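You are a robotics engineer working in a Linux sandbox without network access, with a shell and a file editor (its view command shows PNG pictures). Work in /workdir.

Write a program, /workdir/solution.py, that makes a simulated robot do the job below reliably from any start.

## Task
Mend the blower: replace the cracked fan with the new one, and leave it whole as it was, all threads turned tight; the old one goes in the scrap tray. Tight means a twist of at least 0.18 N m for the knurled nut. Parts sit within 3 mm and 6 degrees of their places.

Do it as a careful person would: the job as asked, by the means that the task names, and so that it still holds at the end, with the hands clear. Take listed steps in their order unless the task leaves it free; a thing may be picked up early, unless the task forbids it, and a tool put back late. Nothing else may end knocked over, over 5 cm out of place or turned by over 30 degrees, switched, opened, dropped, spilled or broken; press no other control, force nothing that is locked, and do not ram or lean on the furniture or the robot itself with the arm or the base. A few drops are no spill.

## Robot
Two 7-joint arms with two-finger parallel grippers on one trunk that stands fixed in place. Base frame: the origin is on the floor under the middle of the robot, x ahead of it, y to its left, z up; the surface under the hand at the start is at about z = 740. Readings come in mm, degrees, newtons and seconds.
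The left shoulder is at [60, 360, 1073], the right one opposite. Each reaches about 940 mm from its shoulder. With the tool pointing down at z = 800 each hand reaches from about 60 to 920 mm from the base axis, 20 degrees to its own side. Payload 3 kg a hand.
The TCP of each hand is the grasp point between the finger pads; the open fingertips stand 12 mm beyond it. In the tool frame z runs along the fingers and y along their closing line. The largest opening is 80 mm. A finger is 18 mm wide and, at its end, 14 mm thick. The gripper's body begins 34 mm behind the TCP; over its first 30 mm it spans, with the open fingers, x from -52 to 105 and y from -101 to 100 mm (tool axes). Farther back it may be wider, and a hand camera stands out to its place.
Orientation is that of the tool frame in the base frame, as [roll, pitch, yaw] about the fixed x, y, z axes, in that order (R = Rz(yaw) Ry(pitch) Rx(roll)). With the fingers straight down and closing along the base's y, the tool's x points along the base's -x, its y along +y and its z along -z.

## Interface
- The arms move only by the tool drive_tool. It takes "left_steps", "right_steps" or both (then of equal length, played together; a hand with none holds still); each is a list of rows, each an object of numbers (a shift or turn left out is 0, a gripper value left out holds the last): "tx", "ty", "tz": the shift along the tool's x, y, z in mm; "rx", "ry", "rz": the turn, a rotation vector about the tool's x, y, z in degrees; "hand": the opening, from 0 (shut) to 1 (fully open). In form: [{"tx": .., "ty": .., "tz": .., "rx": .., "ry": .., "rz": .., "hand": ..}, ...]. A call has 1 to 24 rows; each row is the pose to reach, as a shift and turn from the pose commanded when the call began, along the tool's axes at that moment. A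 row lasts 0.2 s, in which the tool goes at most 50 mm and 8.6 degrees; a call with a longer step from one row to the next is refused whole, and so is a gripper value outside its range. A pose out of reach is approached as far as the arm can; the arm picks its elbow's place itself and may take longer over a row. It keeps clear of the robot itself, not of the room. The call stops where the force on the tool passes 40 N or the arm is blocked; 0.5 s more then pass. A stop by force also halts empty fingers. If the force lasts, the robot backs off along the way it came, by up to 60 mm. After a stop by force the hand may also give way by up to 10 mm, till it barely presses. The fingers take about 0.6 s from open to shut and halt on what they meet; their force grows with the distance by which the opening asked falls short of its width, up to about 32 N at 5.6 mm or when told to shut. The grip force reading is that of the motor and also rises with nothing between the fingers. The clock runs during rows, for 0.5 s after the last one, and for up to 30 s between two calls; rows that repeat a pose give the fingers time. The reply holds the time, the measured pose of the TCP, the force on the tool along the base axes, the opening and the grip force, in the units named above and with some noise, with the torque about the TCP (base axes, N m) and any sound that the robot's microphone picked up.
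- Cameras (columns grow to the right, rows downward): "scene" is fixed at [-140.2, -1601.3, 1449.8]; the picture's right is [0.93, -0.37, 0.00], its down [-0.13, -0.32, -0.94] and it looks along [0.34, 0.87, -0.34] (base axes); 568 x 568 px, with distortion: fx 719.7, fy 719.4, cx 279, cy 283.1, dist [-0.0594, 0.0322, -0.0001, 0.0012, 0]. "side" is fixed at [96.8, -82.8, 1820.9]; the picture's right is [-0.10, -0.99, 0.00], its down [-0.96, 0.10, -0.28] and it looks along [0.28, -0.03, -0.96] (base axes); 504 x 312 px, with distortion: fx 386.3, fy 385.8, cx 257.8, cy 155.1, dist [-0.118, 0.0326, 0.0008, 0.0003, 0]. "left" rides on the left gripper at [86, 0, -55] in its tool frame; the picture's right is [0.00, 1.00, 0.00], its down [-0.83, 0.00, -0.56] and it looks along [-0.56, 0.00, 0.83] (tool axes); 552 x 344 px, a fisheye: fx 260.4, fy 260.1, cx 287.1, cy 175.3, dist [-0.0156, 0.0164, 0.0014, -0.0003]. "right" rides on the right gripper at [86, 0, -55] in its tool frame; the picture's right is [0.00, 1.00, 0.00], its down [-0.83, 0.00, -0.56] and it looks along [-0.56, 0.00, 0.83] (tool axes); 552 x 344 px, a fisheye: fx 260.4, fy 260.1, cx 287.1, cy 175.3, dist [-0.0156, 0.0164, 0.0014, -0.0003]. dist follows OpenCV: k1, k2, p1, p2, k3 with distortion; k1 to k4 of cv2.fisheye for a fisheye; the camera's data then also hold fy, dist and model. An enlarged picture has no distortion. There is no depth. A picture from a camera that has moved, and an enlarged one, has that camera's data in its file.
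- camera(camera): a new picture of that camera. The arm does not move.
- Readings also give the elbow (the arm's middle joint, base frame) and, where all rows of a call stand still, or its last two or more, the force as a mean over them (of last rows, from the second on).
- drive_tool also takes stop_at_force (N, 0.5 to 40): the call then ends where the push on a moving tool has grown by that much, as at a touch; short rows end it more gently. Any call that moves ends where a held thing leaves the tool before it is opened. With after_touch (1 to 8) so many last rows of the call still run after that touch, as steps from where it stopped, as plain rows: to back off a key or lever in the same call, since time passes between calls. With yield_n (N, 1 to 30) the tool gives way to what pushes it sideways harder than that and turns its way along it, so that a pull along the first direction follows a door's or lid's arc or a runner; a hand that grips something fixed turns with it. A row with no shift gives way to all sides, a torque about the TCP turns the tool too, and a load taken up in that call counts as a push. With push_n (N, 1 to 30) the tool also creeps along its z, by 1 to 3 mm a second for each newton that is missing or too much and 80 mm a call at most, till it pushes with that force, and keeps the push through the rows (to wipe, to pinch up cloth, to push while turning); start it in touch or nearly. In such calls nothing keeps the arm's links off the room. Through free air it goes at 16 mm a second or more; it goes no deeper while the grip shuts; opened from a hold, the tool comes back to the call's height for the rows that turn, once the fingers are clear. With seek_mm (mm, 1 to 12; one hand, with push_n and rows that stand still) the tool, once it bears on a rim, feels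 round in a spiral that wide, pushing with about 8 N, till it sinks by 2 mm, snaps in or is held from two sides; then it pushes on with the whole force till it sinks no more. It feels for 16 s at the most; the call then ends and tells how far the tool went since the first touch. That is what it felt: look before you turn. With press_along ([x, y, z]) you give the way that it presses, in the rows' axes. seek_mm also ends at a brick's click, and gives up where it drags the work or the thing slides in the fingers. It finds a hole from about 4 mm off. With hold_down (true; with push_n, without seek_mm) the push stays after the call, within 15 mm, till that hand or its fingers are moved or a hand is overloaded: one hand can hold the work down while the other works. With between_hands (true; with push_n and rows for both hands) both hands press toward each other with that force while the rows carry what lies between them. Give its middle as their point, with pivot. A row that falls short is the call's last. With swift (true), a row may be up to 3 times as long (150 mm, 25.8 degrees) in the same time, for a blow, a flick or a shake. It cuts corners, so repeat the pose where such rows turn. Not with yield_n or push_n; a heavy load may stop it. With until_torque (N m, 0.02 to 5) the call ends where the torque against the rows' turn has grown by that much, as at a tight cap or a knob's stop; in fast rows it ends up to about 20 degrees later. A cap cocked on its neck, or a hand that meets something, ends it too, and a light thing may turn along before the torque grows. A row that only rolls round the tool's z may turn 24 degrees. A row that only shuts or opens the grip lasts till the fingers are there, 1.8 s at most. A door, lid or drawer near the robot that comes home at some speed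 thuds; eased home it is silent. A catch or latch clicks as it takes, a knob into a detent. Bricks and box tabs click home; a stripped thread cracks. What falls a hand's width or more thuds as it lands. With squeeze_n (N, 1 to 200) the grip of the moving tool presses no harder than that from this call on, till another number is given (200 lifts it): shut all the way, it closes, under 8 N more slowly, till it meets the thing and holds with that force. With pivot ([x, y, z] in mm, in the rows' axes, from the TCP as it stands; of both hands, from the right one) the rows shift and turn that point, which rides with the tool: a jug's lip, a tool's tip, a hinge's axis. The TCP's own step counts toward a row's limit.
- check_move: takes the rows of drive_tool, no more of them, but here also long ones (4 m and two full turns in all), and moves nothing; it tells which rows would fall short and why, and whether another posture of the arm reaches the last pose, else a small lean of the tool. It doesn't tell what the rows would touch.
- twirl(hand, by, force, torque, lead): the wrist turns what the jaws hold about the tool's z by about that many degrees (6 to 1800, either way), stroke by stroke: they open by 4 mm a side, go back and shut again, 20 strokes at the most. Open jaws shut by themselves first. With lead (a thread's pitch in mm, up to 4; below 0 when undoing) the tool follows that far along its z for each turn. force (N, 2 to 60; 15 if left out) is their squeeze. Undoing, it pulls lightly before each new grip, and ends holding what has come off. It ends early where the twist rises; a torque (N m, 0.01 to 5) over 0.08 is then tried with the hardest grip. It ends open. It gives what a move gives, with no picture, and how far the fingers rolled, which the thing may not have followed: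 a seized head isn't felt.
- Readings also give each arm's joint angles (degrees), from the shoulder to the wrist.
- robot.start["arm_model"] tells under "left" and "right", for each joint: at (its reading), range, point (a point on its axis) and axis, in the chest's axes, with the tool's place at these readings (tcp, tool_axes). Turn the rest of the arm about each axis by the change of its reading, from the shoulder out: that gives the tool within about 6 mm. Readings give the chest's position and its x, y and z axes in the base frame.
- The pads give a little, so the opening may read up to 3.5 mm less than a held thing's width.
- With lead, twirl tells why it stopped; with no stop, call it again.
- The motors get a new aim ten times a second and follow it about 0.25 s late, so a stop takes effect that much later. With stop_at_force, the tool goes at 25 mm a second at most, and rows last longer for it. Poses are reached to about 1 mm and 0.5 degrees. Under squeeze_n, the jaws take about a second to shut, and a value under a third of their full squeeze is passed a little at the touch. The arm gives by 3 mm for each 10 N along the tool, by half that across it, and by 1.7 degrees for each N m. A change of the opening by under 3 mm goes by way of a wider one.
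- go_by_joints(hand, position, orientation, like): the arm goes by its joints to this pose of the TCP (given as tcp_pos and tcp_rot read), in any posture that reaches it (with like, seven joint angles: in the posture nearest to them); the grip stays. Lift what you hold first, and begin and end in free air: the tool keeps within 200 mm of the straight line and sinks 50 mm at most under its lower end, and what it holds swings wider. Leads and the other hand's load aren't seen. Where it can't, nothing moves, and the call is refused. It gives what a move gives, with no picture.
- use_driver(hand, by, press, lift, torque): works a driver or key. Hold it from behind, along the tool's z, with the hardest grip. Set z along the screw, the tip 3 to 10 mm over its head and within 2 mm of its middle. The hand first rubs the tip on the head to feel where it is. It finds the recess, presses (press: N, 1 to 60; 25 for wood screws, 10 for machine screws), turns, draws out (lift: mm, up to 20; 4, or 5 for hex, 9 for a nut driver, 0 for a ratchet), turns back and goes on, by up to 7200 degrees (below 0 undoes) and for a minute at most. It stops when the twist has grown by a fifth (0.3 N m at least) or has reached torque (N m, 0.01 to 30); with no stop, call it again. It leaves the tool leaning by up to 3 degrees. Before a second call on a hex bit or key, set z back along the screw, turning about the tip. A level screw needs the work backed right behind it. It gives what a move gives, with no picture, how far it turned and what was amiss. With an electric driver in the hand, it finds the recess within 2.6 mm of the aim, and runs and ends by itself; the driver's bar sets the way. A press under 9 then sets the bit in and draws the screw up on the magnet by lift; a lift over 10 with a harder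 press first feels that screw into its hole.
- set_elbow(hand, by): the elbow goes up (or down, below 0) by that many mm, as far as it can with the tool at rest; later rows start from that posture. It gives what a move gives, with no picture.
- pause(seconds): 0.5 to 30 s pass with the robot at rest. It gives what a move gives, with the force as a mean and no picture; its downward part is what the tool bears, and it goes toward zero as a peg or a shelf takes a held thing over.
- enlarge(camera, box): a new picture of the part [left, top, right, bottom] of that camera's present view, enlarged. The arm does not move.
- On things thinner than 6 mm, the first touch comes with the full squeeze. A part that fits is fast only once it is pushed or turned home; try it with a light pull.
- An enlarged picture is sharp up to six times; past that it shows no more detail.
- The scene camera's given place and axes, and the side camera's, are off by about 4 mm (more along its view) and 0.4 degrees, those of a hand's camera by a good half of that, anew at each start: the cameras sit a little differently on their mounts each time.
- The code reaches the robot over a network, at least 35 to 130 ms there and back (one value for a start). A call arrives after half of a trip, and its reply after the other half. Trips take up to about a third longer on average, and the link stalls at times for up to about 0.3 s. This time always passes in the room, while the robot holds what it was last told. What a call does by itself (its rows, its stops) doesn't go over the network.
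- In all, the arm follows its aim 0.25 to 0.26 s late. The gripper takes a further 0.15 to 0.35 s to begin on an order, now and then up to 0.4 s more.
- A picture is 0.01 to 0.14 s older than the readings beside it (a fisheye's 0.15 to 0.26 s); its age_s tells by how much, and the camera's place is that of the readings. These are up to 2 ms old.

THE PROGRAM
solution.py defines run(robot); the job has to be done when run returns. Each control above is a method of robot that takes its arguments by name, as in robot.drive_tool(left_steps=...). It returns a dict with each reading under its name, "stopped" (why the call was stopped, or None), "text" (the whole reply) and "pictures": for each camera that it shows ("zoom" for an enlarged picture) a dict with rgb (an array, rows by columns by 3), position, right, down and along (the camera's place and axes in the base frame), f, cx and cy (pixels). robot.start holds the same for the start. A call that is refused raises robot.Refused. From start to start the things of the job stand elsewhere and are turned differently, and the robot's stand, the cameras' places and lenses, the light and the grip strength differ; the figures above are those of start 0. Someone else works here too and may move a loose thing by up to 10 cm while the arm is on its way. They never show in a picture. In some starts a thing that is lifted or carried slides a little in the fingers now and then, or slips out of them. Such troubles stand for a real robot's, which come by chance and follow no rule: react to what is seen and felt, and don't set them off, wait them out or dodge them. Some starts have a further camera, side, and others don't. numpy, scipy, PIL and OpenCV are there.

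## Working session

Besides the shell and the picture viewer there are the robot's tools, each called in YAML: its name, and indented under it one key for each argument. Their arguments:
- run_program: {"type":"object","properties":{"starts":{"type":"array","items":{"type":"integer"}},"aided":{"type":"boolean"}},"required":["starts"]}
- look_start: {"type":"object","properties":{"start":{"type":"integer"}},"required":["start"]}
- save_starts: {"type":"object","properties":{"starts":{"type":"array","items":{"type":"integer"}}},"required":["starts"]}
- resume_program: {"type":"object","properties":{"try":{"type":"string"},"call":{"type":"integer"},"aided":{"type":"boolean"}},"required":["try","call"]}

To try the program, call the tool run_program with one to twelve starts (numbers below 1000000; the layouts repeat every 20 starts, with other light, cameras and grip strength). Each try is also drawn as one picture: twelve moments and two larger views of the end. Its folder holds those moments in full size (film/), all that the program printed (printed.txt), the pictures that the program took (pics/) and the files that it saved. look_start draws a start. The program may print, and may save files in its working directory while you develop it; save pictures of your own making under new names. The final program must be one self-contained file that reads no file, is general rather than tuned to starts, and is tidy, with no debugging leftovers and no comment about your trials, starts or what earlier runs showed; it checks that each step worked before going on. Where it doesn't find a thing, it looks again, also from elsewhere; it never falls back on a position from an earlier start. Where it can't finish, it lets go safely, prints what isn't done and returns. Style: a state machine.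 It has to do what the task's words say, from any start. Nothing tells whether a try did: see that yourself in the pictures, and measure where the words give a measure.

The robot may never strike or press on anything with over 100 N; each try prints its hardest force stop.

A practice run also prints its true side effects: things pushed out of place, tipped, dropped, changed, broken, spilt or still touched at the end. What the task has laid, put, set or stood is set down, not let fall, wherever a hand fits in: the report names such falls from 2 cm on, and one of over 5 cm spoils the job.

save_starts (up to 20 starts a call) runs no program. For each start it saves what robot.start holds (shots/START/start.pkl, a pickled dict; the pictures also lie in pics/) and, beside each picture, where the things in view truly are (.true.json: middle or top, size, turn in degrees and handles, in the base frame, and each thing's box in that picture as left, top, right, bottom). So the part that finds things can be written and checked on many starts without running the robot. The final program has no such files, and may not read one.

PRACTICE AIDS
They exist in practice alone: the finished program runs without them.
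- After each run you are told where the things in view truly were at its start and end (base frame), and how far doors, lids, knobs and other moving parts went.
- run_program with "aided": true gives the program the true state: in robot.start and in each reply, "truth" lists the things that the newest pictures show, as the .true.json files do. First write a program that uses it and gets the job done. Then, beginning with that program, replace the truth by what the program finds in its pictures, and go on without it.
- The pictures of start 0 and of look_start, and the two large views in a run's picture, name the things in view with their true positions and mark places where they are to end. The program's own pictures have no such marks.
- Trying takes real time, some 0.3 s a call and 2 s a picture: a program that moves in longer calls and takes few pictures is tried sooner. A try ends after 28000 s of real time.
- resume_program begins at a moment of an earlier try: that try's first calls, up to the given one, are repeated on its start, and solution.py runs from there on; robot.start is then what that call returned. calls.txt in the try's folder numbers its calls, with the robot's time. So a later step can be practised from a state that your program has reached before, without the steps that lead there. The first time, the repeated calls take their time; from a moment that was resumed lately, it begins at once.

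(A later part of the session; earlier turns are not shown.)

run_program:
  starts: [81,82,83,84,85,86,87,88,89,90,91,92]
  aided: true

```text
start 81: the program ran to its end; ended at 377 s after 219 calls; force stops 0; side effects: none; picture: runs/017_start81/film.png
truly, at the start (base frame, mm): fan housing middle [445.0, 58.0, 796.0], turned -61.0 degrees; fan middle [509.0, 408.0, 758.0], turned 29.0 degrees; knurled nut middle [445.0, 58.0, 839.0], turned -61.0 degrees; fan guard middle [445.0, 58.0, 858.0], turned -61.0 degrees; cracked fan middle [442.0, 54.0, 814.0], turned -61.0 degrees; scrap top [466.0, -334.0, 744.0], turned -119.0 degrees; leaflet middle [797.0, -60.0, 873.0], turned -96.0 degrees; scrap tray middle [466.0, -334.0, 755.0], turned -119.0 degrees
truly, at the end (base frame, mm): fan housing middle [443.0, 55.0, 796.0], turned 0.0 degrees; fan middle [509.0, 408.0, 758.0], turned 29.0 degrees; knurled nut middle [336.0, -170.0, 747.0], turned 107.0 degrees; fan guard middle [738.0, 350.0, 754.0], turned -106.0 degrees; cracked fan middle [499.0, 54.0, 794.0], turned -35.0 degrees; scrap top [466.0, -334.0, 744.0], turned -119.0 degrees; scrap tray middle [466.0, -334.0, 755.0], turned -119.0 degrees
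Could not lay the guard aside: the guard has left the fingers.
Could not lay the nut aside: the nut has left the fingers.
Could not lay the cracked fan in the scrap tray: the cracked fan has left the fingers.
Could not take the cracked fan out: the fingers shut to 0 mm, which is not the cracked fan.
Could not take the cracked fan out: the fingers shut to 0 mm, which is not the cracked fan.
Could not take the cracked fan out: the fingers met something over the cracked fan.
Not done: take the cracked fan out; lay the cracked fan in the scrap tray; pick up the new fan; bring the new fan to the shaft; slide the new fan home; pick up the nut; bring the nut to the shaft; start the nut on its thread; run the nut down; tighten the nut; pick up the guard; bring the guard to the housing; press the guard on.

start 82: the program ran to its end; ended at 283 s after 155 calls; force stops 0; side effects: none; picture: runs/017_start82/film.png
truly, at the start (base frame, mm): fan housing middle [433.0, 16.0, 796.0], turned -44.0 degrees; fan middle [531.0, 382.0, 758.0], turned 10.0 degrees; knurled nut middle [433.0, 16.0, 839.0], turned -44.0 degrees; fan guard middle [433.0, 16.0, 858.0], turned -44.0 degrees; cracked fan middle [432.0, 11.0, 814.0], turned -44.0 degrees; scrap top [456.0, -294.0, 744.0], turned -90.0 degrees; scrap tray middle [456.0, -294.0, 755.0], turned -90.0 degrees; leaflet middle [733.0, 23.0, 873.0], turned -83.0 degrees
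truly, at the end (base frame, mm): fan housing middle [433.0, 16.0, 796.0], turned -43.0 degrees; fan middle [531.0, 382.0, 758.0], turned 10.0 degrees; knurled nut middle [386.0, -480.0, 747.0], turned -120.0 degrees; fan guard middle [355.0, 521.0, 754.0], turned 34.0 degrees; cracked fan middle [438.0, 0.0, 863.0], turned -46.0 degrees; scrap top [456.0, -294.0, 744.0], turned -90.0 degrees; scrap tray middle [456.0, -294.0, 755.0], turned -90.0 degrees
Could not lay the guard aside: the guard has left the fingers.
Could not lay the cracked fan in the scrap tray: the cracked fan has left the fingers.
Could not lay the cracked fan in the scrap tray: the fingers met something over the cracked fan.
Could not lay the cracked fan in the scrap tray: the right hand fell short of its aim.
Could not lay the cracked fan in the scrap tray: the right hand fell short of its aim.
Not done: lay the cracked fan in the scrap tray; pick up the new fan; bring the new fan to the shaft; slide the new fan home; pick up the nut; bring the nut to the shaft; start the nut on its thread; run the nut down; tighten the nut; pick up the guard; bring the guard to the housing; press the guard on.

start 83: the program ran to its end; ended at 302 s after 175 calls; force stops 1, the hardest at 40 N; side effects: none; picture: runs/017_start83/film.png
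truly, at the start (base frame, mm): fan housing middle [635.0, -44.0, 796.0], turned -66.0 degrees; fan middle [691.0, 288.0, 758.0], turned 170.0 degrees; knurled nut middle [635.0, -44.0, 839.0], turned -66.0 degrees; fan guard middle [635.0, -44.0, 858.0], turned -66.0 degrees; cracked fan middle [632.0, -48.0, 814.0], turned -66.0 degrees; scrap top [503.0, -381.0, 744.0], turned -93.0 degrees; scrap tray middle [503.0, -381.0, 755.0], turned -93.0 degrees
truly, at the end (base frame, mm): fan housing middle [636.0, -41.0, 796.0], turned -66.0 degrees; fan middle [691.0, 288.0, 758.0], turned 170.0 degrees; knurled nut middle [434.0, -197.0, 747.0], turned -144.0 degrees; fan guard middle [509.0, 171.0, 754.0], turned -11.0 degrees; cracked fan middle [645.0, -70.0, 831.0], turned -90.0 degrees; scrap top [503.0, -381.0, 744.0], turned -93.0 degrees; scrap tray middle [503.0, -381.0, 755.0], turned -93.0 degrees
Could not lay the guard aside: the guard has left the fingers.
Could not lay the cracked fan in the scrap tray: the cracked fan has left the fingers.
Could not lay the cracked fan in the scrap tray: the fingers met something over the cracked fan.
Could not lay the cracked fan in the scrap tray: the right hand was stopped: stopped in row 3 (right hand): the force on the tool passed its limit at 40 N (the readings are from after the stop); the commanded pose is now the measured one.
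Could not lay the cracked fan in the scrap tray: the fingers met something over the cracked fan.
Not done: lay the cracked fan in the scrap tray; pick up the new fan; bring the new fan to the shaft; slide the new fan home; pick up the nut; bring the nut to the shaft; start the nut on its thread; run the nut down; tighten the nut; pick up the guard; bring the guard to the housing; press the guard on.

start 84: the program ran to its end; ended at 298 s after 170 calls; force stops 1, the hardest at 40 N; side effects: none; picture: runs/017_start84/film.png
truly, at the start (base frame, mm): fan housing middle [520.0, 113.0, 796.0], turned -67.0 degrees; fan middle [438.0, 379.0, 758.0], turned -21.0 degrees; knurled nut middle [520.0, 113.0, 839.0], turned -67.0 degrees; fan guard middle [520.0, 113.0, 858.0], turned -67.0 degrees; cracked fan middle [516.0, 109.0, 814.0], turned -67.0 degrees; scrap top [443.0, -267.0, 744.0], turned -105.0 degrees; scrap tray middle [443.0, -267.0, 755.0], turned -105.0 degrees; leaflet middle [790.0, -59.0, 873.0], turned -89.0 degrees
truly, at the end (base frame, mm): fan housing middle [519.0, 114.0, 796.0], turned -67.0 degrees; fan middle [438.0, 379.0, 758.0], turned -21.0 degrees; knurled nut middle [340.0, -65.0, 747.0], turned -143.0 degrees; fan guard middle [675.0, 384.0, 754.0], turned -124.0 degrees; cracked fan middle [525.0, 84.0, 831.0], turned -98.0 degrees; scrap top [443.0, -267.0, 744.0], turned -105.0 degrees; scrap tray middle [443.0, -267.0, 755.0], turned -105.0 degrees
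Could not lay the guard aside: the guard has left the fingers.
Could not lay the cracked fan in the scrap tray: the cracked fan has left the fingers.
Could not lay the cracked fan in the scrap tray: the fingers met something over the cracked fan.
Could not take the cracked fan out: there is no room for the hand.
Could not take the cracked fan out: the right hand was stopped: stopped in row 3 (right hand): the force on the tool passed its limit at 40 N (the readings are from after the stop); the commanded pose is now the measured one.
Not done: take the cracked fan out; lay the cracked fan in the scrap tray; pick up the new fan; bring the new fan to the shaft; slide the new fan home; pick up the nut; bring the nut to the shaft; start the nut on its thread; run the nut down; tighten the nut; pick up the guard; bring the guard to the housing; press the guard on.

start 85: the program ran to its end; ended at 281 s after 181 calls; force stops 0; side effects: none; picture: runs/017_start85/film.png
truly, at the start (base frame, mm): fan housing middle [443.0, -81.0, 796.0], turned -141.0 degrees; fan middle [606.0, 186.0, 758.0], turned -96.0 degrees; knurled nut middle [443.0, -81.0, 839.0], turned -141.0 degrees; fan guard middle [443.0, -81.0, 858.0], turned -141.0 degrees; cracked fan middle [439.0, -79.0, 814.0], turned -141.0 degrees; scrap top [478.0, -397.0, 744.0], turned -123.0 degrees; scrap tray middle [478.0, -397.0, 755.0], turned -123.0 degrees; leaflet middle [769.0, -158.0, 873.0], turned -91.0 degrees
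truly, at the end (base frame, mm): fan housing middle [444.0, -80.0, 796.0], turned -140.0 degrees; fan middle [606.0, 186.0, 758.0], turned -96.0 degrees; knurled nut middle [340.0, -540.0, 747.0], turned 72.0 degrees; fan guard middle [355.0, 153.0, 754.0], turned -140.0 degrees; cracked fan middle [582.0, -268.0, 762.0], turned -155.0 degrees; scrap top [478.0, -397.0, 744.0], turned -123.0 degrees; scrap tray middle [478.0, -397.0, 755.0], turned -123.0 degrees
Could not lay the guard aside: the guard has left the fingers.
Could not lay the cracked fan in the scrap tray: the cracked fan has left the fingers.
Could not lay the cracked fan in the scrap tray: the fingers met something over the cracked fan.
Could not lay the cracked fan in the scrap tray: the fingers shut to 0 mm, which is not the cracked fan.
Could not take the cracked fan out: the fingers met something over the cracked fan.
Not done: take the cracked fan out; lay the cracked fan in the scrap tray; pick up the new fan; bring the new fan to the shaft; slide the new fan home; pick up the nut; bring the nut to the shaft; start the nut on its thread; run the nut down; tighten the nut; pick up the guard; bring the guard to the housing; press the guard on.

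start 86: the program ran to its end; ended at 249 s after 160 calls; force stops 1, the hardest at 40 N; side effects: none; picture: runs/017_start86/film.png
truly, at the start (base frame, mm): fan housing middle [441.0, -133.0, 796.0], turned -93.0 degrees; fan middle [453.0, 201.0, 758.0], turned -10.0 degrees; knurled nut middle [441.0, -133.0, 839.0], turned -93.0 degrees; fan guard middle [441.0, -133.0, 858.0], turned -93.0 degrees; cracked fan middle [436.0, -135.0, 814.0], turned -93.0 degrees; scrap top [437.0, -418.0, 744.0], turned -75.0 degrees; scrap tray middle [437.0, -418.0, 755.0], turned -75.0 degrees; leaflet middle [776.0, -195.0, 873.0], turned -100.0 degrees
truly, at the end (base frame, mm): fan housing middle [428.0, -109.0, 796.0], turned 53.0 degrees; fan middle [453.0, 201.0, 758.0], turned -10.0 degrees; knurled nut middle [428.0, -109.0, 846.0], turned -37.0 degrees; fan guard middle [689.0, 224.0, 754.0], turned -93.0 degrees; cracked fan middle [433.0, -111.0, 814.0], turned 39.0 degrees; scrap top [437.0, -418.0, 744.0], turned -75.0 degrees; scrap tray middle [437.0, -418.0, 755.0], turned -75.0 degrees
Could not lay the nut aside: the nut has left the fingers.
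Could not undo the nut: the nut has left the fingers.
Could not undo the nut: the nut sticks.
Could not undo the nut: the nut sticks.
Not done: undo the nut; lay the nut aside; take the cracked fan out; lay the cracked fan in the scrap tray; pick up the new fan; bring the new fan to the shaft; slide the new fan home; pick up the nut; bring the nut to the shaft; start the nut on its thread; run the nut down; tighten the nut; pick up the guard; bring the guard to the housing; press the guard on.

start 87: the program ran to its end; ended at 598 s after 353 calls; force stops 0; side effects: none; picture: runs/017_start87/film.png
truly, at the start (base frame, mm): fan housing middle [519.0, -190.0, 796.0], turned -73.0 degrees; fan middle [491.0, 80.0, 758.0], turned 165.0 degrees; knurled nut middle [519.0, -190.0, 839.0], turned -73.0 degrees; fan guard middle [519.0, -190.0, 858.0], turned -73.0 degrees; cracked fan middle [515.0, -194.0, 814.0], turned -73.0 degrees; scrap top [534.0, -455.0, 744.0], turned -93.0 degrees; scrap tray middle [534.0, -455.0, 755.0], turned -93.0 degrees; leaflet middle [827.0, -235.0, 873.0], turned -81.0 degrees
truly, at the end (base frame, mm): fan housing middle [520.0, -189.0, 796.0], turned -72.0 degrees; fan middle [518.0, -183.0, 814.0], turned 173.0 degrees; knurled nut middle [520.0, -189.0, 839.0], turned -104.0 degrees; fan guard middle [520.0, -189.0, 858.0], turned -73.0 degrees; cracked fan middle [527.0, -460.0, 762.0], turned -46.0 degrees; scrap top [534.0, -455.0, 744.0], turned -93.0 degrees; scrap tray middle [534.0, -455.0, 755.0], turned -93.0 degrees
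Could not lay the cracked fan in the scrap tray: the cracked fan has left the fingers.
Could not lay the cracked fan in the scrap tray: the fingers shut to 0 mm, which is not the cracked fan.
Could not bring the new fan to the shaft: the new fan has left the fingers.
Could not slide the new fan home: the fan does not slide down the shaft.
The blower is mended.

start 88: the program ran to its end; ended at 433 s after 257 calls; force stops 0; side effects: none; picture: runs/017_start88/film.png
truly, at the start (base frame, mm): fan housing middle [544.0, 31.0, 796.0], turned -93.0 degrees; fan middle [685.0, 448.0, 758.0], turned -124.0 degrees; knurled nut middle [544.0, 31.0, 839.0], turned -93.0 degrees; fan guard middle [544.0, 31.0, 858.0], turned -93.0 degrees; cracked fan middle [539.0, 29.0, 814.0], turned -93.0 degrees; scrap top [621.0, -260.0, 744.0], turned -82.0 degrees; scrap tray middle [621.0, -260.0, 755.0], turned -82.0 degrees
truly, at the end (base frame, mm): fan housing middle [543.0, 32.0, 796.0], turned -92.0 degrees; fan middle [547.0, 29.0, 814.0], turned 28.0 degrees; knurled nut middle [496.0, -90.0, 747.0], turned -180.0 degrees; fan guard middle [520.0, 280.0, 754.0], turned -93.0 degrees; cracked fan middle [618.0, -257.0, 762.0], turned -163.0 degrees; scrap top [621.0, -260.0, 744.0], turned -82.0 degrees; scrap tray middle [621.0, -260.0, 755.0], turned -82.0 degrees
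Could not lay the nut aside: the nut has left the fingers.
Could not lay the cracked fan in the scrap tray: the cracked fan has left the fingers.
Could not lay the cracked fan in the scrap tray: the fingers met something over the cracked fan.
Could not bring the new fan to the shaft: the new fan has left the fingers.
Could not pick up the nut: there is no room for the hand.
Could not pick up the nut: there is no room for the hand.
Could not pick up the nut: there is no room for the hand.
Could not pick up the nut: there is no room for the hand.
Not done: pick up the nut; bring the nut to the shaft; start the nut on its thread; run the nut down; tighten the nut; pick up the guard; bring the guard to the housing; press the guard on.

start 89: the program ran to its end; ended at 231 s after 150 calls; force stops 0; side effects: none; picture: runs/017_start89/film.png
truly, at the start (base frame, mm): fan housing middle [411.0, -46.0, 796.0], turned -107.0 degrees; fan middle [461.0, 323.0, 758.0], turned -152.0 degrees; knurled nut middle [411.0, -46.0, 839.0], turned -107.0 degrees; fan guard middle [411.0, -46.0, 858.0], turned -107.0 degrees; cracked fan middle [406.0, -47.0, 814.0], turned -107.0 degrees; scrap top [398.0, -344.0, 744.0], turned -66.0 degrees; leaflet middle [715.0, -1.0, 873.0], turned -99.0 degrees; scrap tray middle [398.0, -344.0, 755.0], turned -66.0 degrees
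truly, at the end (base frame, mm): fan housing middle [411.0, -55.0, 796.0], turned -106.0 degrees; fan middle [461.0, 323.0, 758.0], turned -152.0 degrees; knurled nut middle [459.0, -292.0, 751.0], turned -179.0 degrees; fan guard middle [600.0, 509.0, 754.0], turned -106.0 degrees; cracked fan middle [417.0, -95.0, 811.0], turned -105.0 degrees; scrap top [398.0, -344.0, 744.0], turned -66.0 degrees; scrap tray middle [398.0, -344.0, 755.0], turned -66.0 degrees
Could not lay the nut aside: the nut has left the fingers.
Could not lay the cracked fan in the scrap tray: the cracked fan has left the fingers.
Could not lay the cracked fan in the scrap tray: the fingers shut to 0 mm, which is not the cracked fan.
Could not take the cracked fan out: there is no room for the hand.
Could not take the cracked fan out: the fingers shut to 7 mm, which is not the cracked fan.
Not done: take the cracked fan out; lay the cracked fan in the scrap tray; pick up the new fan; bring the new fan to the shaft; slide the new fan home; pick up the nut; bring the nut to the shaft; start the nut on its thread; run the nut down; tighten the nut; pick up the guard; bring the guard to the housing; press the guard on.

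start 90: the program ran to its end; ended at 313 s after 184 calls; force stops 0; side effects: none; picture: runs/017_start90/film.png
truly, at the start (base frame, mm): fan housing middle [412.0, -124.0, 796.0], turned -87.0 degrees; fan middle [521.0, 149.0, 758.0], turned 88.0 degrees; knurled nut middle [412.0, -124.0, 839.0], turned -87.0 degrees; fan guard middle [412.0, -124.0, 858.0], turned -87.0 degrees; cracked fan middle [408.0, -126.0, 814.0], turned -87.0 degrees; scrap top [410.0, -491.0, 744.0], turned -114.0 degrees; scrap tray middle [410.0, -491.0, 755.0], turned -114.0 degrees; leaflet middle [724.0, -255.0, 873.0], turned -103.0 degrees
truly, at the end (base frame, mm): fan housing middle [413.0, -124.0, 796.0], turned -86.0 degrees; fan middle [521.0, 149.0, 758.0], turned 88.0 degrees; knurled nut middle [285.0, -660.0, 747.0], turned 145.0 degrees; fan guard middle [395.0, 355.0, 754.0], turned -1.0 degrees; cracked fan middle [370.0, -112.0, 805.0], turned -117.0 degrees; scrap top [410.0, -491.0, 744.0], turned -114.0 degrees; scrap tray middle [410.0, -491.0, 755.0], turned -114.0 degrees
Could not lay the guard aside: the guard has left the fingers.
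Could not lay the cracked fan in the scrap tray: the cracked fan has left the fingers.
Could not lay the cracked fan in the scrap tray: the fingers met something over the cracked fan.
Could not take the cracked fan out: the fingers met something over the cracked fan.
Could not take the cracked fan out: the fingers shut to 33 mm, which is not the cracked fan.
Not done: take the cracked fan out; lay the cracked fan in the scrap tray; pick up the new fan; bring the new fan to the shaft; slide the new fan home; pick up the nut; bring the nut to the shaft; start the nut on its thread; run the nut down; tighten the nut; pick up the guard; bring the guard to the housing; press the guard on.

start 91: the program ran to its end; ended at 320 s after 162 calls; force stops 0; side effects: none; picture: runs/017_start91/film.png
truly, at the start (base frame, mm): fan housing middle [441.0, -37.0, 796.0], turned -93.0 degrees; fan middle [417.0, 242.0, 758.0], turned 14.0 degrees; knurled nut middle [441.0, -37.0, 839.0], turned -93.0 degrees; fan guard middle [441.0, -37.0, 858.0], turned -93.0 degrees; cracked fan middle [436.0, -40.0, 814.0], turned -93.0 degrees; scrap top [408.0, -332.0, 744.0], turned -94.0 degrees; leaflet middle [731.0, -66.0, 873.0], turned -99.0 degrees; scrap tray middle [408.0, -332.0, 755.0], turned -94.0 degrees
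truly, at the end (base frame, mm): fan housing middle [439.0, -38.0, 796.0], turned -92.0 degrees; fan middle [417.0, 242.0, 758.0], turned 14.0 degrees; knurled nut middle [392.0, -90.0, 753.0], turned 35.0 degrees; fan guard middle [610.0, 379.0, 754.0], turned -93.0 degrees; cracked fan middle [435.0, -40.0, 814.0], turned -89.0 degrees; scrap top [408.0, -332.0, 744.0], turned -94.0 degrees; scrap tray middle [408.0, -332.0, 755.0], turned -94.0 degrees
Could not lay the nut aside: the nut has left the fingers.
Could not lay the nut aside: the nut is nowhere to be seen.
Could not lay the nut aside: the nut is nowhere to be seen.
Could not lay the nut aside: the nut is nowhere to be seen.
Not done: lay the nut aside; take the cracked fan out; lay the cracked fan in the scrap tray; pick up the new fan; bring the new fan to the shaft; slide the new fan home; pick up the nut; bring the nut to the shaft; start the nut on its thread; run the nut down; tighten the nut; pick up the guard; bring the guard to the housing; press the guard on.

start 92: the program ran to its end; ended at 256 s after 153 calls; force stops 0; side effects: none; picture: runs/017_start92/film.png
truly, at the start (base frame, mm): fan housing middle [448.0, -40.0, 796.0], turned -90.0 degrees; fan middle [602.0, 271.0, 758.0], turned -109.0 degrees; knurled nut middle [448.0, -40.0, 839.0], turned -90.0 degrees; fan guard middle [448.0, -40.0, 858.0], turned -90.0 degrees; cracked fan middle [443.0, -42.0, 814.0], turned -90.0 degrees; scrap top [412.0, -332.0, 744.0], turned -92.0 degrees; leaflet middle [706.0, -97.0, 873.0], turned -95.0 degrees; scrap tray middle [412.0, -332.0, 755.0], turned -92.0 degrees
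truly, at the end (base frame, mm): fan housing middle [447.0, -36.0, 796.0], turned -89.0 degrees; fan middle [602.0, 271.0, 758.0], turned -109.0 degrees; knurled nut middle [383.0, -520.0, 747.0], turned -179.0 degrees; fan guard middle [376.0, 200.0, 754.0], turned -90.0 degrees; cracked fan middle [454.0, -179.0, 801.0], turned -70.0 degrees; scrap top [412.0, -334.0, 744.0], turned -92.0 degrees; scrap tray middle [412.0, -334.0, 755.0], turned -92.0 degrees
Could not lay the cracked fan in the scrap tray: the cracked fan has left the fingers.
Could not lay the cracked fan in the scrap tray: there is no room for the hand.
Could not lay the cracked fan in the scrap tray: the fingers shut to 7 mm, which is not the cracked fan.
Could not lay the cracked fan in the scrap tray: the fingers shut to 0 mm, which is not the cracked fan.
Not done: lay the cracked fan in the scrap tray; pick up the new fan; bring the new fan to the shaft; slide the new fan home; pick up the nut; bring the nut to the shaft; start the nut on its thread; run the nut down; tighten the nut; pick up the guard; bring the guard to the housing; press the guard on.
```

```bash
cd /workdir; ls; wc -l src/*.py; cat build.sh; ls runs | tail -20
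```

```text
__pycache__
build.sh
dev
pics
runs
shots
solution.py
src
start0
   77 src/a_head.py
  262 src/b_vision.py
  276 src/c_arm.py
  552 src/d_job.py
 1167 total
#!/bin/bash
# build.sh [extra files...]  -> solution.py
cd /workdir; cat src/a_head.py src/b_vision.py src/c_arm.py src/d_job.py "$@" > solution.py; python3 -m py_compile solution.py && wc -l solution.py
016_start45
016_start46
016_start47
016_start48
016_start49
016_start50
016_start51
016_start52
017_start81
017_start82
017_start83
017_start84
017_start85
017_start86
017_start87
017_start88
017_start89
017_start90
017_start91
017_start92
```

```bash
cd /workdir; cat src/a_head.py src/c_arm.py
```

```text
"""Mend the blower: exchange its cracked fan for the new one.

The left hand takes the guard and the new fan, the right hand the nut and the
cracked fan. Everything is found with the hand cameras. Lengths are in mm,
angles in degrees, places in the base frame.
"""
import math
from collections import Counter, namedtuple

import cv2
import numpy as np
from scipy import ndimage, optimize, signal
from scipy.spatial.transform import Rotation

UP = np.array([0.0, 0.0, 1.0])
BENCH_Z = 740.0
RIM_Z = BENCH_Z + 112.0
TRAY_FLOOR_Z = BENCH_Z + 4.0
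TRAY_RIM_Z = BENCH_Z + 30.0
TRAY_SIDE = 220.0

# A round part is placed by the middle of its top face.
#   circles: its edges as (radius, height over the top), the plainest first
#   seat:    height of its top on the blower
#   grip:    height of the TCP over its top when it is held
#   width:   diameter where it is held
Shape = namedtuple('Shape', 'name circles radius height seat grip width')

HOUSING = Shape('housing', ((91.6, 0), (87.8, 0)), 100.0, 112.0, RIM_Z, None, None)
GUARD = Shape('guard', (*((radius, -16.6) for radius in (96.5, 87.15, 73.25, 70.75, 56.25, 53.75, 39.25, 36.75)),
                        (18.9, 0)), 97.0, 29.0, RIM_Z + 20.0, -1.2, 42.0)
NUT = Shape('nut', ((14.7, 0), (5.25, 0), (4.25, -1.0)), 15.0, 14.0, RIM_Z - 6.0, 0.7, 29.0)
NEW_FAN = Shape('new fan', ((20.7, 0), (5.5, 0), (4.2, -1.3)), 82.0, 36.0, RIM_Z - 20.0, 0.0, 41.0)
OLD_FAN = NEW_FAN._replace(name='cracked fan')

Pose = namedtuple('Pose', 'top axis support')


def turned(axis, angle):
    return Rotation.from_euler(axis, angle, degrees=True).as_matrix()


def wrapped(angle, period=360.0):
    return (angle + period / 2) % period - period / 2


def at_height(point, z):
    return np.array([point[0], point[1], z], float)


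def apart(a, b):
    """Level distance between two points."""
    return math.hypot(a[0] - b[0], a[1] - b[1])


def angle_between(a, b):
    return math.degrees(math.acos(min(1.0, float(np.dot(a, b)))))


def likeliest(poses):
    return max(poses, key=lambda pose: pose.support)


def frame_about(axis):
    """The least turn that takes the vertical to this axis."""
    hinge = np.cross(UP, axis)
    return Rotation.from_rotvec(hinge / np.sinc(math.acos(min(1.0, axis[2])) / math.pi)).as_matrix()


def axes_about(axis, step, rings):
    """Directions a step apart, on so many rings about an axis."""
    axes = []
    for tilt in range(0, step * rings + 1, step):
        count = max(1, round(360 * math.sin(math.radians(tilt)) / step))
        axes += [frame_about(axis) @ turned('yz', (tilt, 360 * k / count)) @ UP for k in range(count)]
    return axes


# ---------------------------------------------------------------- arms

class Trouble(Exception):
    """A step has not worked."""


class Part:
    """What is known of a part: its top and axis as last seen, and its turn (while held, against the hand)."""

    def __init__(self, shape):
        self.shape, self.top, self.axis, self.turn = shape, None, UP, 0.0

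    def place(self, top, axis=UP):
        self.top, self.axis = np.array(top, float), axis

    @property
    def tilt(self):
        return angle_between(self.axis, UP)

    @property
    def depth(self):
        """How far it reaches under its top, at the most."""
        return self.shape.height + self.shape.radius * math.sin(math.radians(self.tilt))

    @property
    def lies_flat(self):
        """On the bench or in the tray."""
        return self.tilt < 4 and self.top[2] < TRAY_FLOOR_Z + self.shape.height + 5


class Link:
    """The robot and its newest readings."""

    def __init__(self, robot):
        self.robot, self.readings = robot, robot.start

    def act(self, control, **arguments):
        try:
            self.readings = getattr(self.robot, control)(**arguments)
        except self.robot.Refused as refusal:
            raise Trouble(f'{control} was refused: {refusal}') from refusal
        return self.readings


def tool_axes(yaw, pitch):
    """The tool pointing down, turned by yaw and leaning about its closing line by pitch."""
    return turned('z', yaw) @ np.diag([-1.0, 1.0, -1.0]) @ turned('y', pitch)


class Arm:
    """One arm with its gripper and camera. Yaw counts on past a half turn, as the wrist does."""

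    REACH = (305.0, 740.0)

    def __init__(self, link, side):
        self.link, self.side = link, side
        self.sign = 1 if side == 'left' else -1
        self.shoulder = np.array([60.0, 360.0 * self.sign, 1073.0])
        self.mount, self.calibrated = np.zeros(6), False
        self.full_view = None
        self.held, self.hold = None, np.zeros(3)

    def reading(self, name):
        return self.link.readings[f'{self.side}_{name}']

    @property
    def tcp(self):
        return np.array(self.reading('tcp_pos'), float)

    @property
    def axes(self):
        return turned('xyz', self.reading('tcp_rot'))

    @property
    def opening(self):
        return self.reading('gripper_width')

    @property
    def pitch(self):
        return math.degrees(math.atan2(self.axes[2, 0], -self.axes[2, 2]))

    @property
    def yaw(self):
        roughly = self.bearing(self.tcp) + self.sign * self.reading('joint angles')[6]
        return roughly + wrapped(math.degrees(math.atan2(-self.axes[0, 1], self.axes[1, 1])) - roughly)

    @property
    def held_top(self):
        return self.tcp + self.axes @ self.hold

    def within_reach(self, place):
        """The place itself, or the nearest one at its height that the hand gets to with ease."""
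        way = (place - self.shoulder) * (1, 1, 0)
        length = np.linalg.norm(way)
        return place + way * (np.clip(length, *self.REACH) / length - 1)

    def bearing(self, place):
        return math.degrees(math.atan2(place[1] - self.shoulder[1], place[0] - self.shoulder[0]))

    def yaw_range(self, place):
        """The yaws that the wrist takes with ease at a place."""
        middle = self.bearing(place) - 45.0 * self.sign
        return middle - 145.0, middle + 145.0

    def drive(self, rows, **options):
        """Play rows; tells whether they ran to their end."""
        start = self.tcp
        reply = self.link.act('drive_tool', **{f'{self.side}_steps': rows}, **options)
        if self.held and self.opening < self.held.shape.width - 12:
            part = self.forget_hold()
            part.place(self.tcp + (start - self.tcp) * 80 / max(apart(start, self.tcp), 160))
            raise Trouble(f'the {part.shape.name} has left the fingers')
        return not reply['stopped']

    def follow(self, poses, opening=None, **options):
        """Pass through (place, axes) poses, a row each."""
        place, axes = self.tcp, self.axes
        for first in range(0, len(poses), 24):
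            rows = []
            for target, target_axes in poses[first:first + 24]:
                step = [*(axes.T @ (target - place)), *Rotation.from_matrix(axes.T @ target_axes).as_rotvec(degrees=True)]
                rows.append(dict(zip(('tx', 'ty', 'tz', 'rx', 'ry', 'rz'), map(float, step))))
            if opening is not None:
                rows[0]['hand'] = opening / 80.0
            if not self.drive(rows, **options):
                return False
            place, axes = target, target_axes
        return True

    def move(self, to, yaw=None, pitch=0.0, pace=30.0, opening=None):
        """Go straight to a pose through free air, starting and ending softly."""
        start, first_yaw, first_pitch = self.tcp, self.yaw, self.pitch
        yaw = first_yaw if yaw is None else yaw
        count = math.ceil(max(np.linalg.norm(to - start) / pace,
                              math.hypot(yaw - first_yaw, pitch - first_pitch) / 5.5, 0.1))
        shares = [t * t * (3 - 2 * t) for t in np.arange(1, count + 1) / count]
        poses = [(start + share * (to - start), tool_axes(first_yaw + share * (yaw - first_yaw),
                                                          first_pitch + share * (pitch - first_pitch)))
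                 for share in shares]
        if not self.follow(poses + poses[-1:] * (1 < count < 24), opening):
            raise Trouble(f"the {self.side} hand was stopped: {self.link.readings['stopped']}")
        if np.linalg.norm(self.tcp - to) > 12 or abs(self.yaw - yaw) > 6:
            raise Trouble(f'the {self.side} hand fell short of its aim')

    def settle(self, to, yaw=None, pitch=0.0, within=0.7):
        """Move, then correct what is left over."""
        yaw = self.yaw if yaw is None else yaw
        for _ in range(5):
            if np.linalg.norm(self.tcp - to) < within and math.hypot(self.yaw - yaw, self.pitch - pitch) < 1.0:
                break
            self.move(to, yaw, pitch, pace=15.0)

    def feel(self, shift, force, pace=2.5):
        """Shift slowly; tells whether that force was met on the way."""
        count = math.ceil(np.linalg.norm(shift) / pace + 1e-6)
        poses = [(self.tcp + shift * k / count, self.axes) for k in range(1, count + 1)]
        return not self.follow(poses, stop_at_force=force)

    def roll(self, yaw, rise=0.0, pace=23.0, **options):
        """Turn about the tool's own axis; tells whether it went all the way."""
        by = self.yaw - yaw
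        count = min(24, max(1, math.ceil(abs(by) / pace)))
        return self.drive([{'rz': by * k / count, 'tz': -rise * k / count} for k in range(1, count + 1)], **options)

    def swing(self, yaw, pace):
        """Make the most of a long turn on the spot, where the wrist alone can."""
        yaw = float(np.clip(yaw, *self.yaw_range(self.tcp)))
        if abs(yaw - self.yaw) > 40 and abs(self.pitch) < 2:
            self.roll(yaw, pace=pace)

    def grip(self, part):
        self.drive([{'hand': 0.0}])
        if abs(self.opening - part.shape.width) > 3.5:
            width = self.opening
            self.release(part.shape.width + 18)
            raise Trouble(f'the fingers shut to {width:.0f} mm, which is not the {part.shape.name}')
        self.held, self.hold = part, np.array([0.0, 0.0, part.shape.grip])
        part.turn -= self.yaw

    def forget_hold(self):
        part, self.held = self.held, None
        part.turn += self.yaw
        return part

    def release(self, opening):
        if self.held:
            self.forget_hold()
        self.drive([{'hand': opening / 80.0}])

    def look(self):
        picture = self.link.robot.camera(camera=self.side)['pictures'][self.side]
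        self.full_view = View(picture, self.tcp, self.axes, self.opening, self.mount)
        return self.full_view

    def look_closely(self, middle, radius):
        """An enlarged view of a level disc."""
        known = self.full_view
        angles = np.linspace(0, 2 * math.pi, 24)
        outline = middle + radius * np.stack([np.cos(angles), np.sin(angles), 0 * angles], 1)
        pixels = known.project(known.tcp + (outline - self.tcp) @ self.axes @ known.tool.T)
        centre, half = (pixels.min(0) + pixels.max(0)) / 2, max(np.ptp(pixels, axis=0).max() / 2, 45)
        size = np.array(known.image.shape[1::-1])
        low, high = np.clip(centre - half, 0, size - 40), np.clip(centre + half, 40, size)
        picture = self.link.robot.enlarge(camera=self.side, box=[int(v) for v in (*low, *high)])['pictures']['zoom']
        return View(picture, self.tcp, self.axes, self.opening, self.mount)


# ---------------------------------------------------------------- bench

class BenchMap:
    """Free bench and tall things on it, from views taken high above."""

    CELL = 5.0

    def __init__(self, views, blower, low_things):
        x, y = np.meshgrid(np.arange(100, 1050, self.CELL), np.arange(-850, 850, self.CELL), indexing='ij')
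        self.points = np.stack([x, y, np.full_like(x, BENCH_Z)], -1)
        tints = [view.tints(self.points) for view in views]
        green = ndimage.binary_opening(np.any([tint['green'] for tint in tints], 0), iterations=2)
        patches, _ = ndimage.label(green)
        free = patches == 1 + np.argmax(np.bincount(patches.ravel())[1:])
        free |= ndimage.binary_closing(free)
        bench = cv2.fillConvexPoly(np.zeros(free.shape, np.uint8), cv2.convexHull(np.argwhere(free)[:, ::-1]), 1) > 0
        tall = bench & ~free & ~ndimage.binary_dilation(np.any([tint['red'] for tint in tints], 0), iterations=2)
        for middle, radius in [(blower, 150.0), *low_things]:
            tall &= self.distance(middle) > radius
        self.room = self.CELL * ndimage.distance_transform_edt(free)
        self.headroom = self.CELL * ndimage.distance_transform_edt(~ndimage.binary_opening(tall, iterations=4))

    def distance(self, place):
        return np.linalg.norm(self.points[..., :2] - place[:2], axis=-1)

    def read(self, field, places):
        cells = np.rint((places[..., :2] - self.points[0, 0, :2]) / self.CELL).astype(int)
        return field[tuple(np.moveaxis(np.clip(cells, 0, np.array(field.shape) - 1), -1, 0))]

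    def way_width(self, start, end):
        """How near a straight way comes to anything tall but the blower."""
        return self.read(self.headroom, np.linspace(start, end, 25)).min(0)

    def best_stance(self, arm, place, blower, axis=UP):
        """The yaw and pitch at which a hand at this place is clear of things, and lies best along an axis."""
        corners = np.array([(x, y, -34.0) for x in np.linspace(-55, 130, 9) for y in np.linspace(-101, 101, 9)])

        def clearance(stance):
            body = place + corners @ tool_axes(*stance).T
            beside, over = np.linalg.norm((body - blower)[:, :2], axis=1) - HOUSING.radius, body[:, 2] - RIM_Z
            return min(self.read(self.headroom, body).min(), np.maximum(beside, 8 * over).min(),
                       8 * (body[:, 2].min() - TRAY_FLOOR_Z - NEW_FAN.height), 25.0)

        def merit(stance):
            return 10 * clearance(stance) - np.abs(axis @ tool_axes(*stance)) @ (250, 500, 0) - 0.2 * abs(stance[0])

        low, high = arm.yaw_range(place)
        pitches = range(-15, 46, 5) if angle_between(axis, UP) > 8 else (0,)
        best = max(((yaw, pitch) for yaw in range(-270, 271, 15) if low <= yaw <= high for pitch in pitches), key=merit)
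        if clearance(best) < -8:
            raise Trouble('there is no room for the hand')
        return best

    def free_spot(self, arm, radius, blower, avoid):
        """A place near the blower where this arm can lay down a thing, and pick it up again."""
        from_blower, from_shoulder = self.distance(blower), self.distance(arm.shoulder)
        margins = [3 * (self.room - radius - 40), self.headroom - 170, 2 * (from_blower - 250),
                   self.way_width(np.broadcast_to(blower, self.points.shape), self.points) - 150,
                   5 * (arm.REACH[1] - from_shoulder), 10 * (from_shoulder - arm.REACH[0] - 25),
                   2 * (self.points[..., 0] - 280),
                   arm.sign * (self.points[..., 1] - blower[1]) - 60]
        margins += [self.distance(middle) - radius - keep for middle, keep in avoid]
        merit = 8 * sum(np.minimum(margin, 0) for margin in margins) - from_blower
        index = np.unravel_index(np.argmax(merit), merit.shape)
        if self.room[index] < radius + 5:
            raise Trouble('there is no free place on the bench')
        return self.points[index]
```

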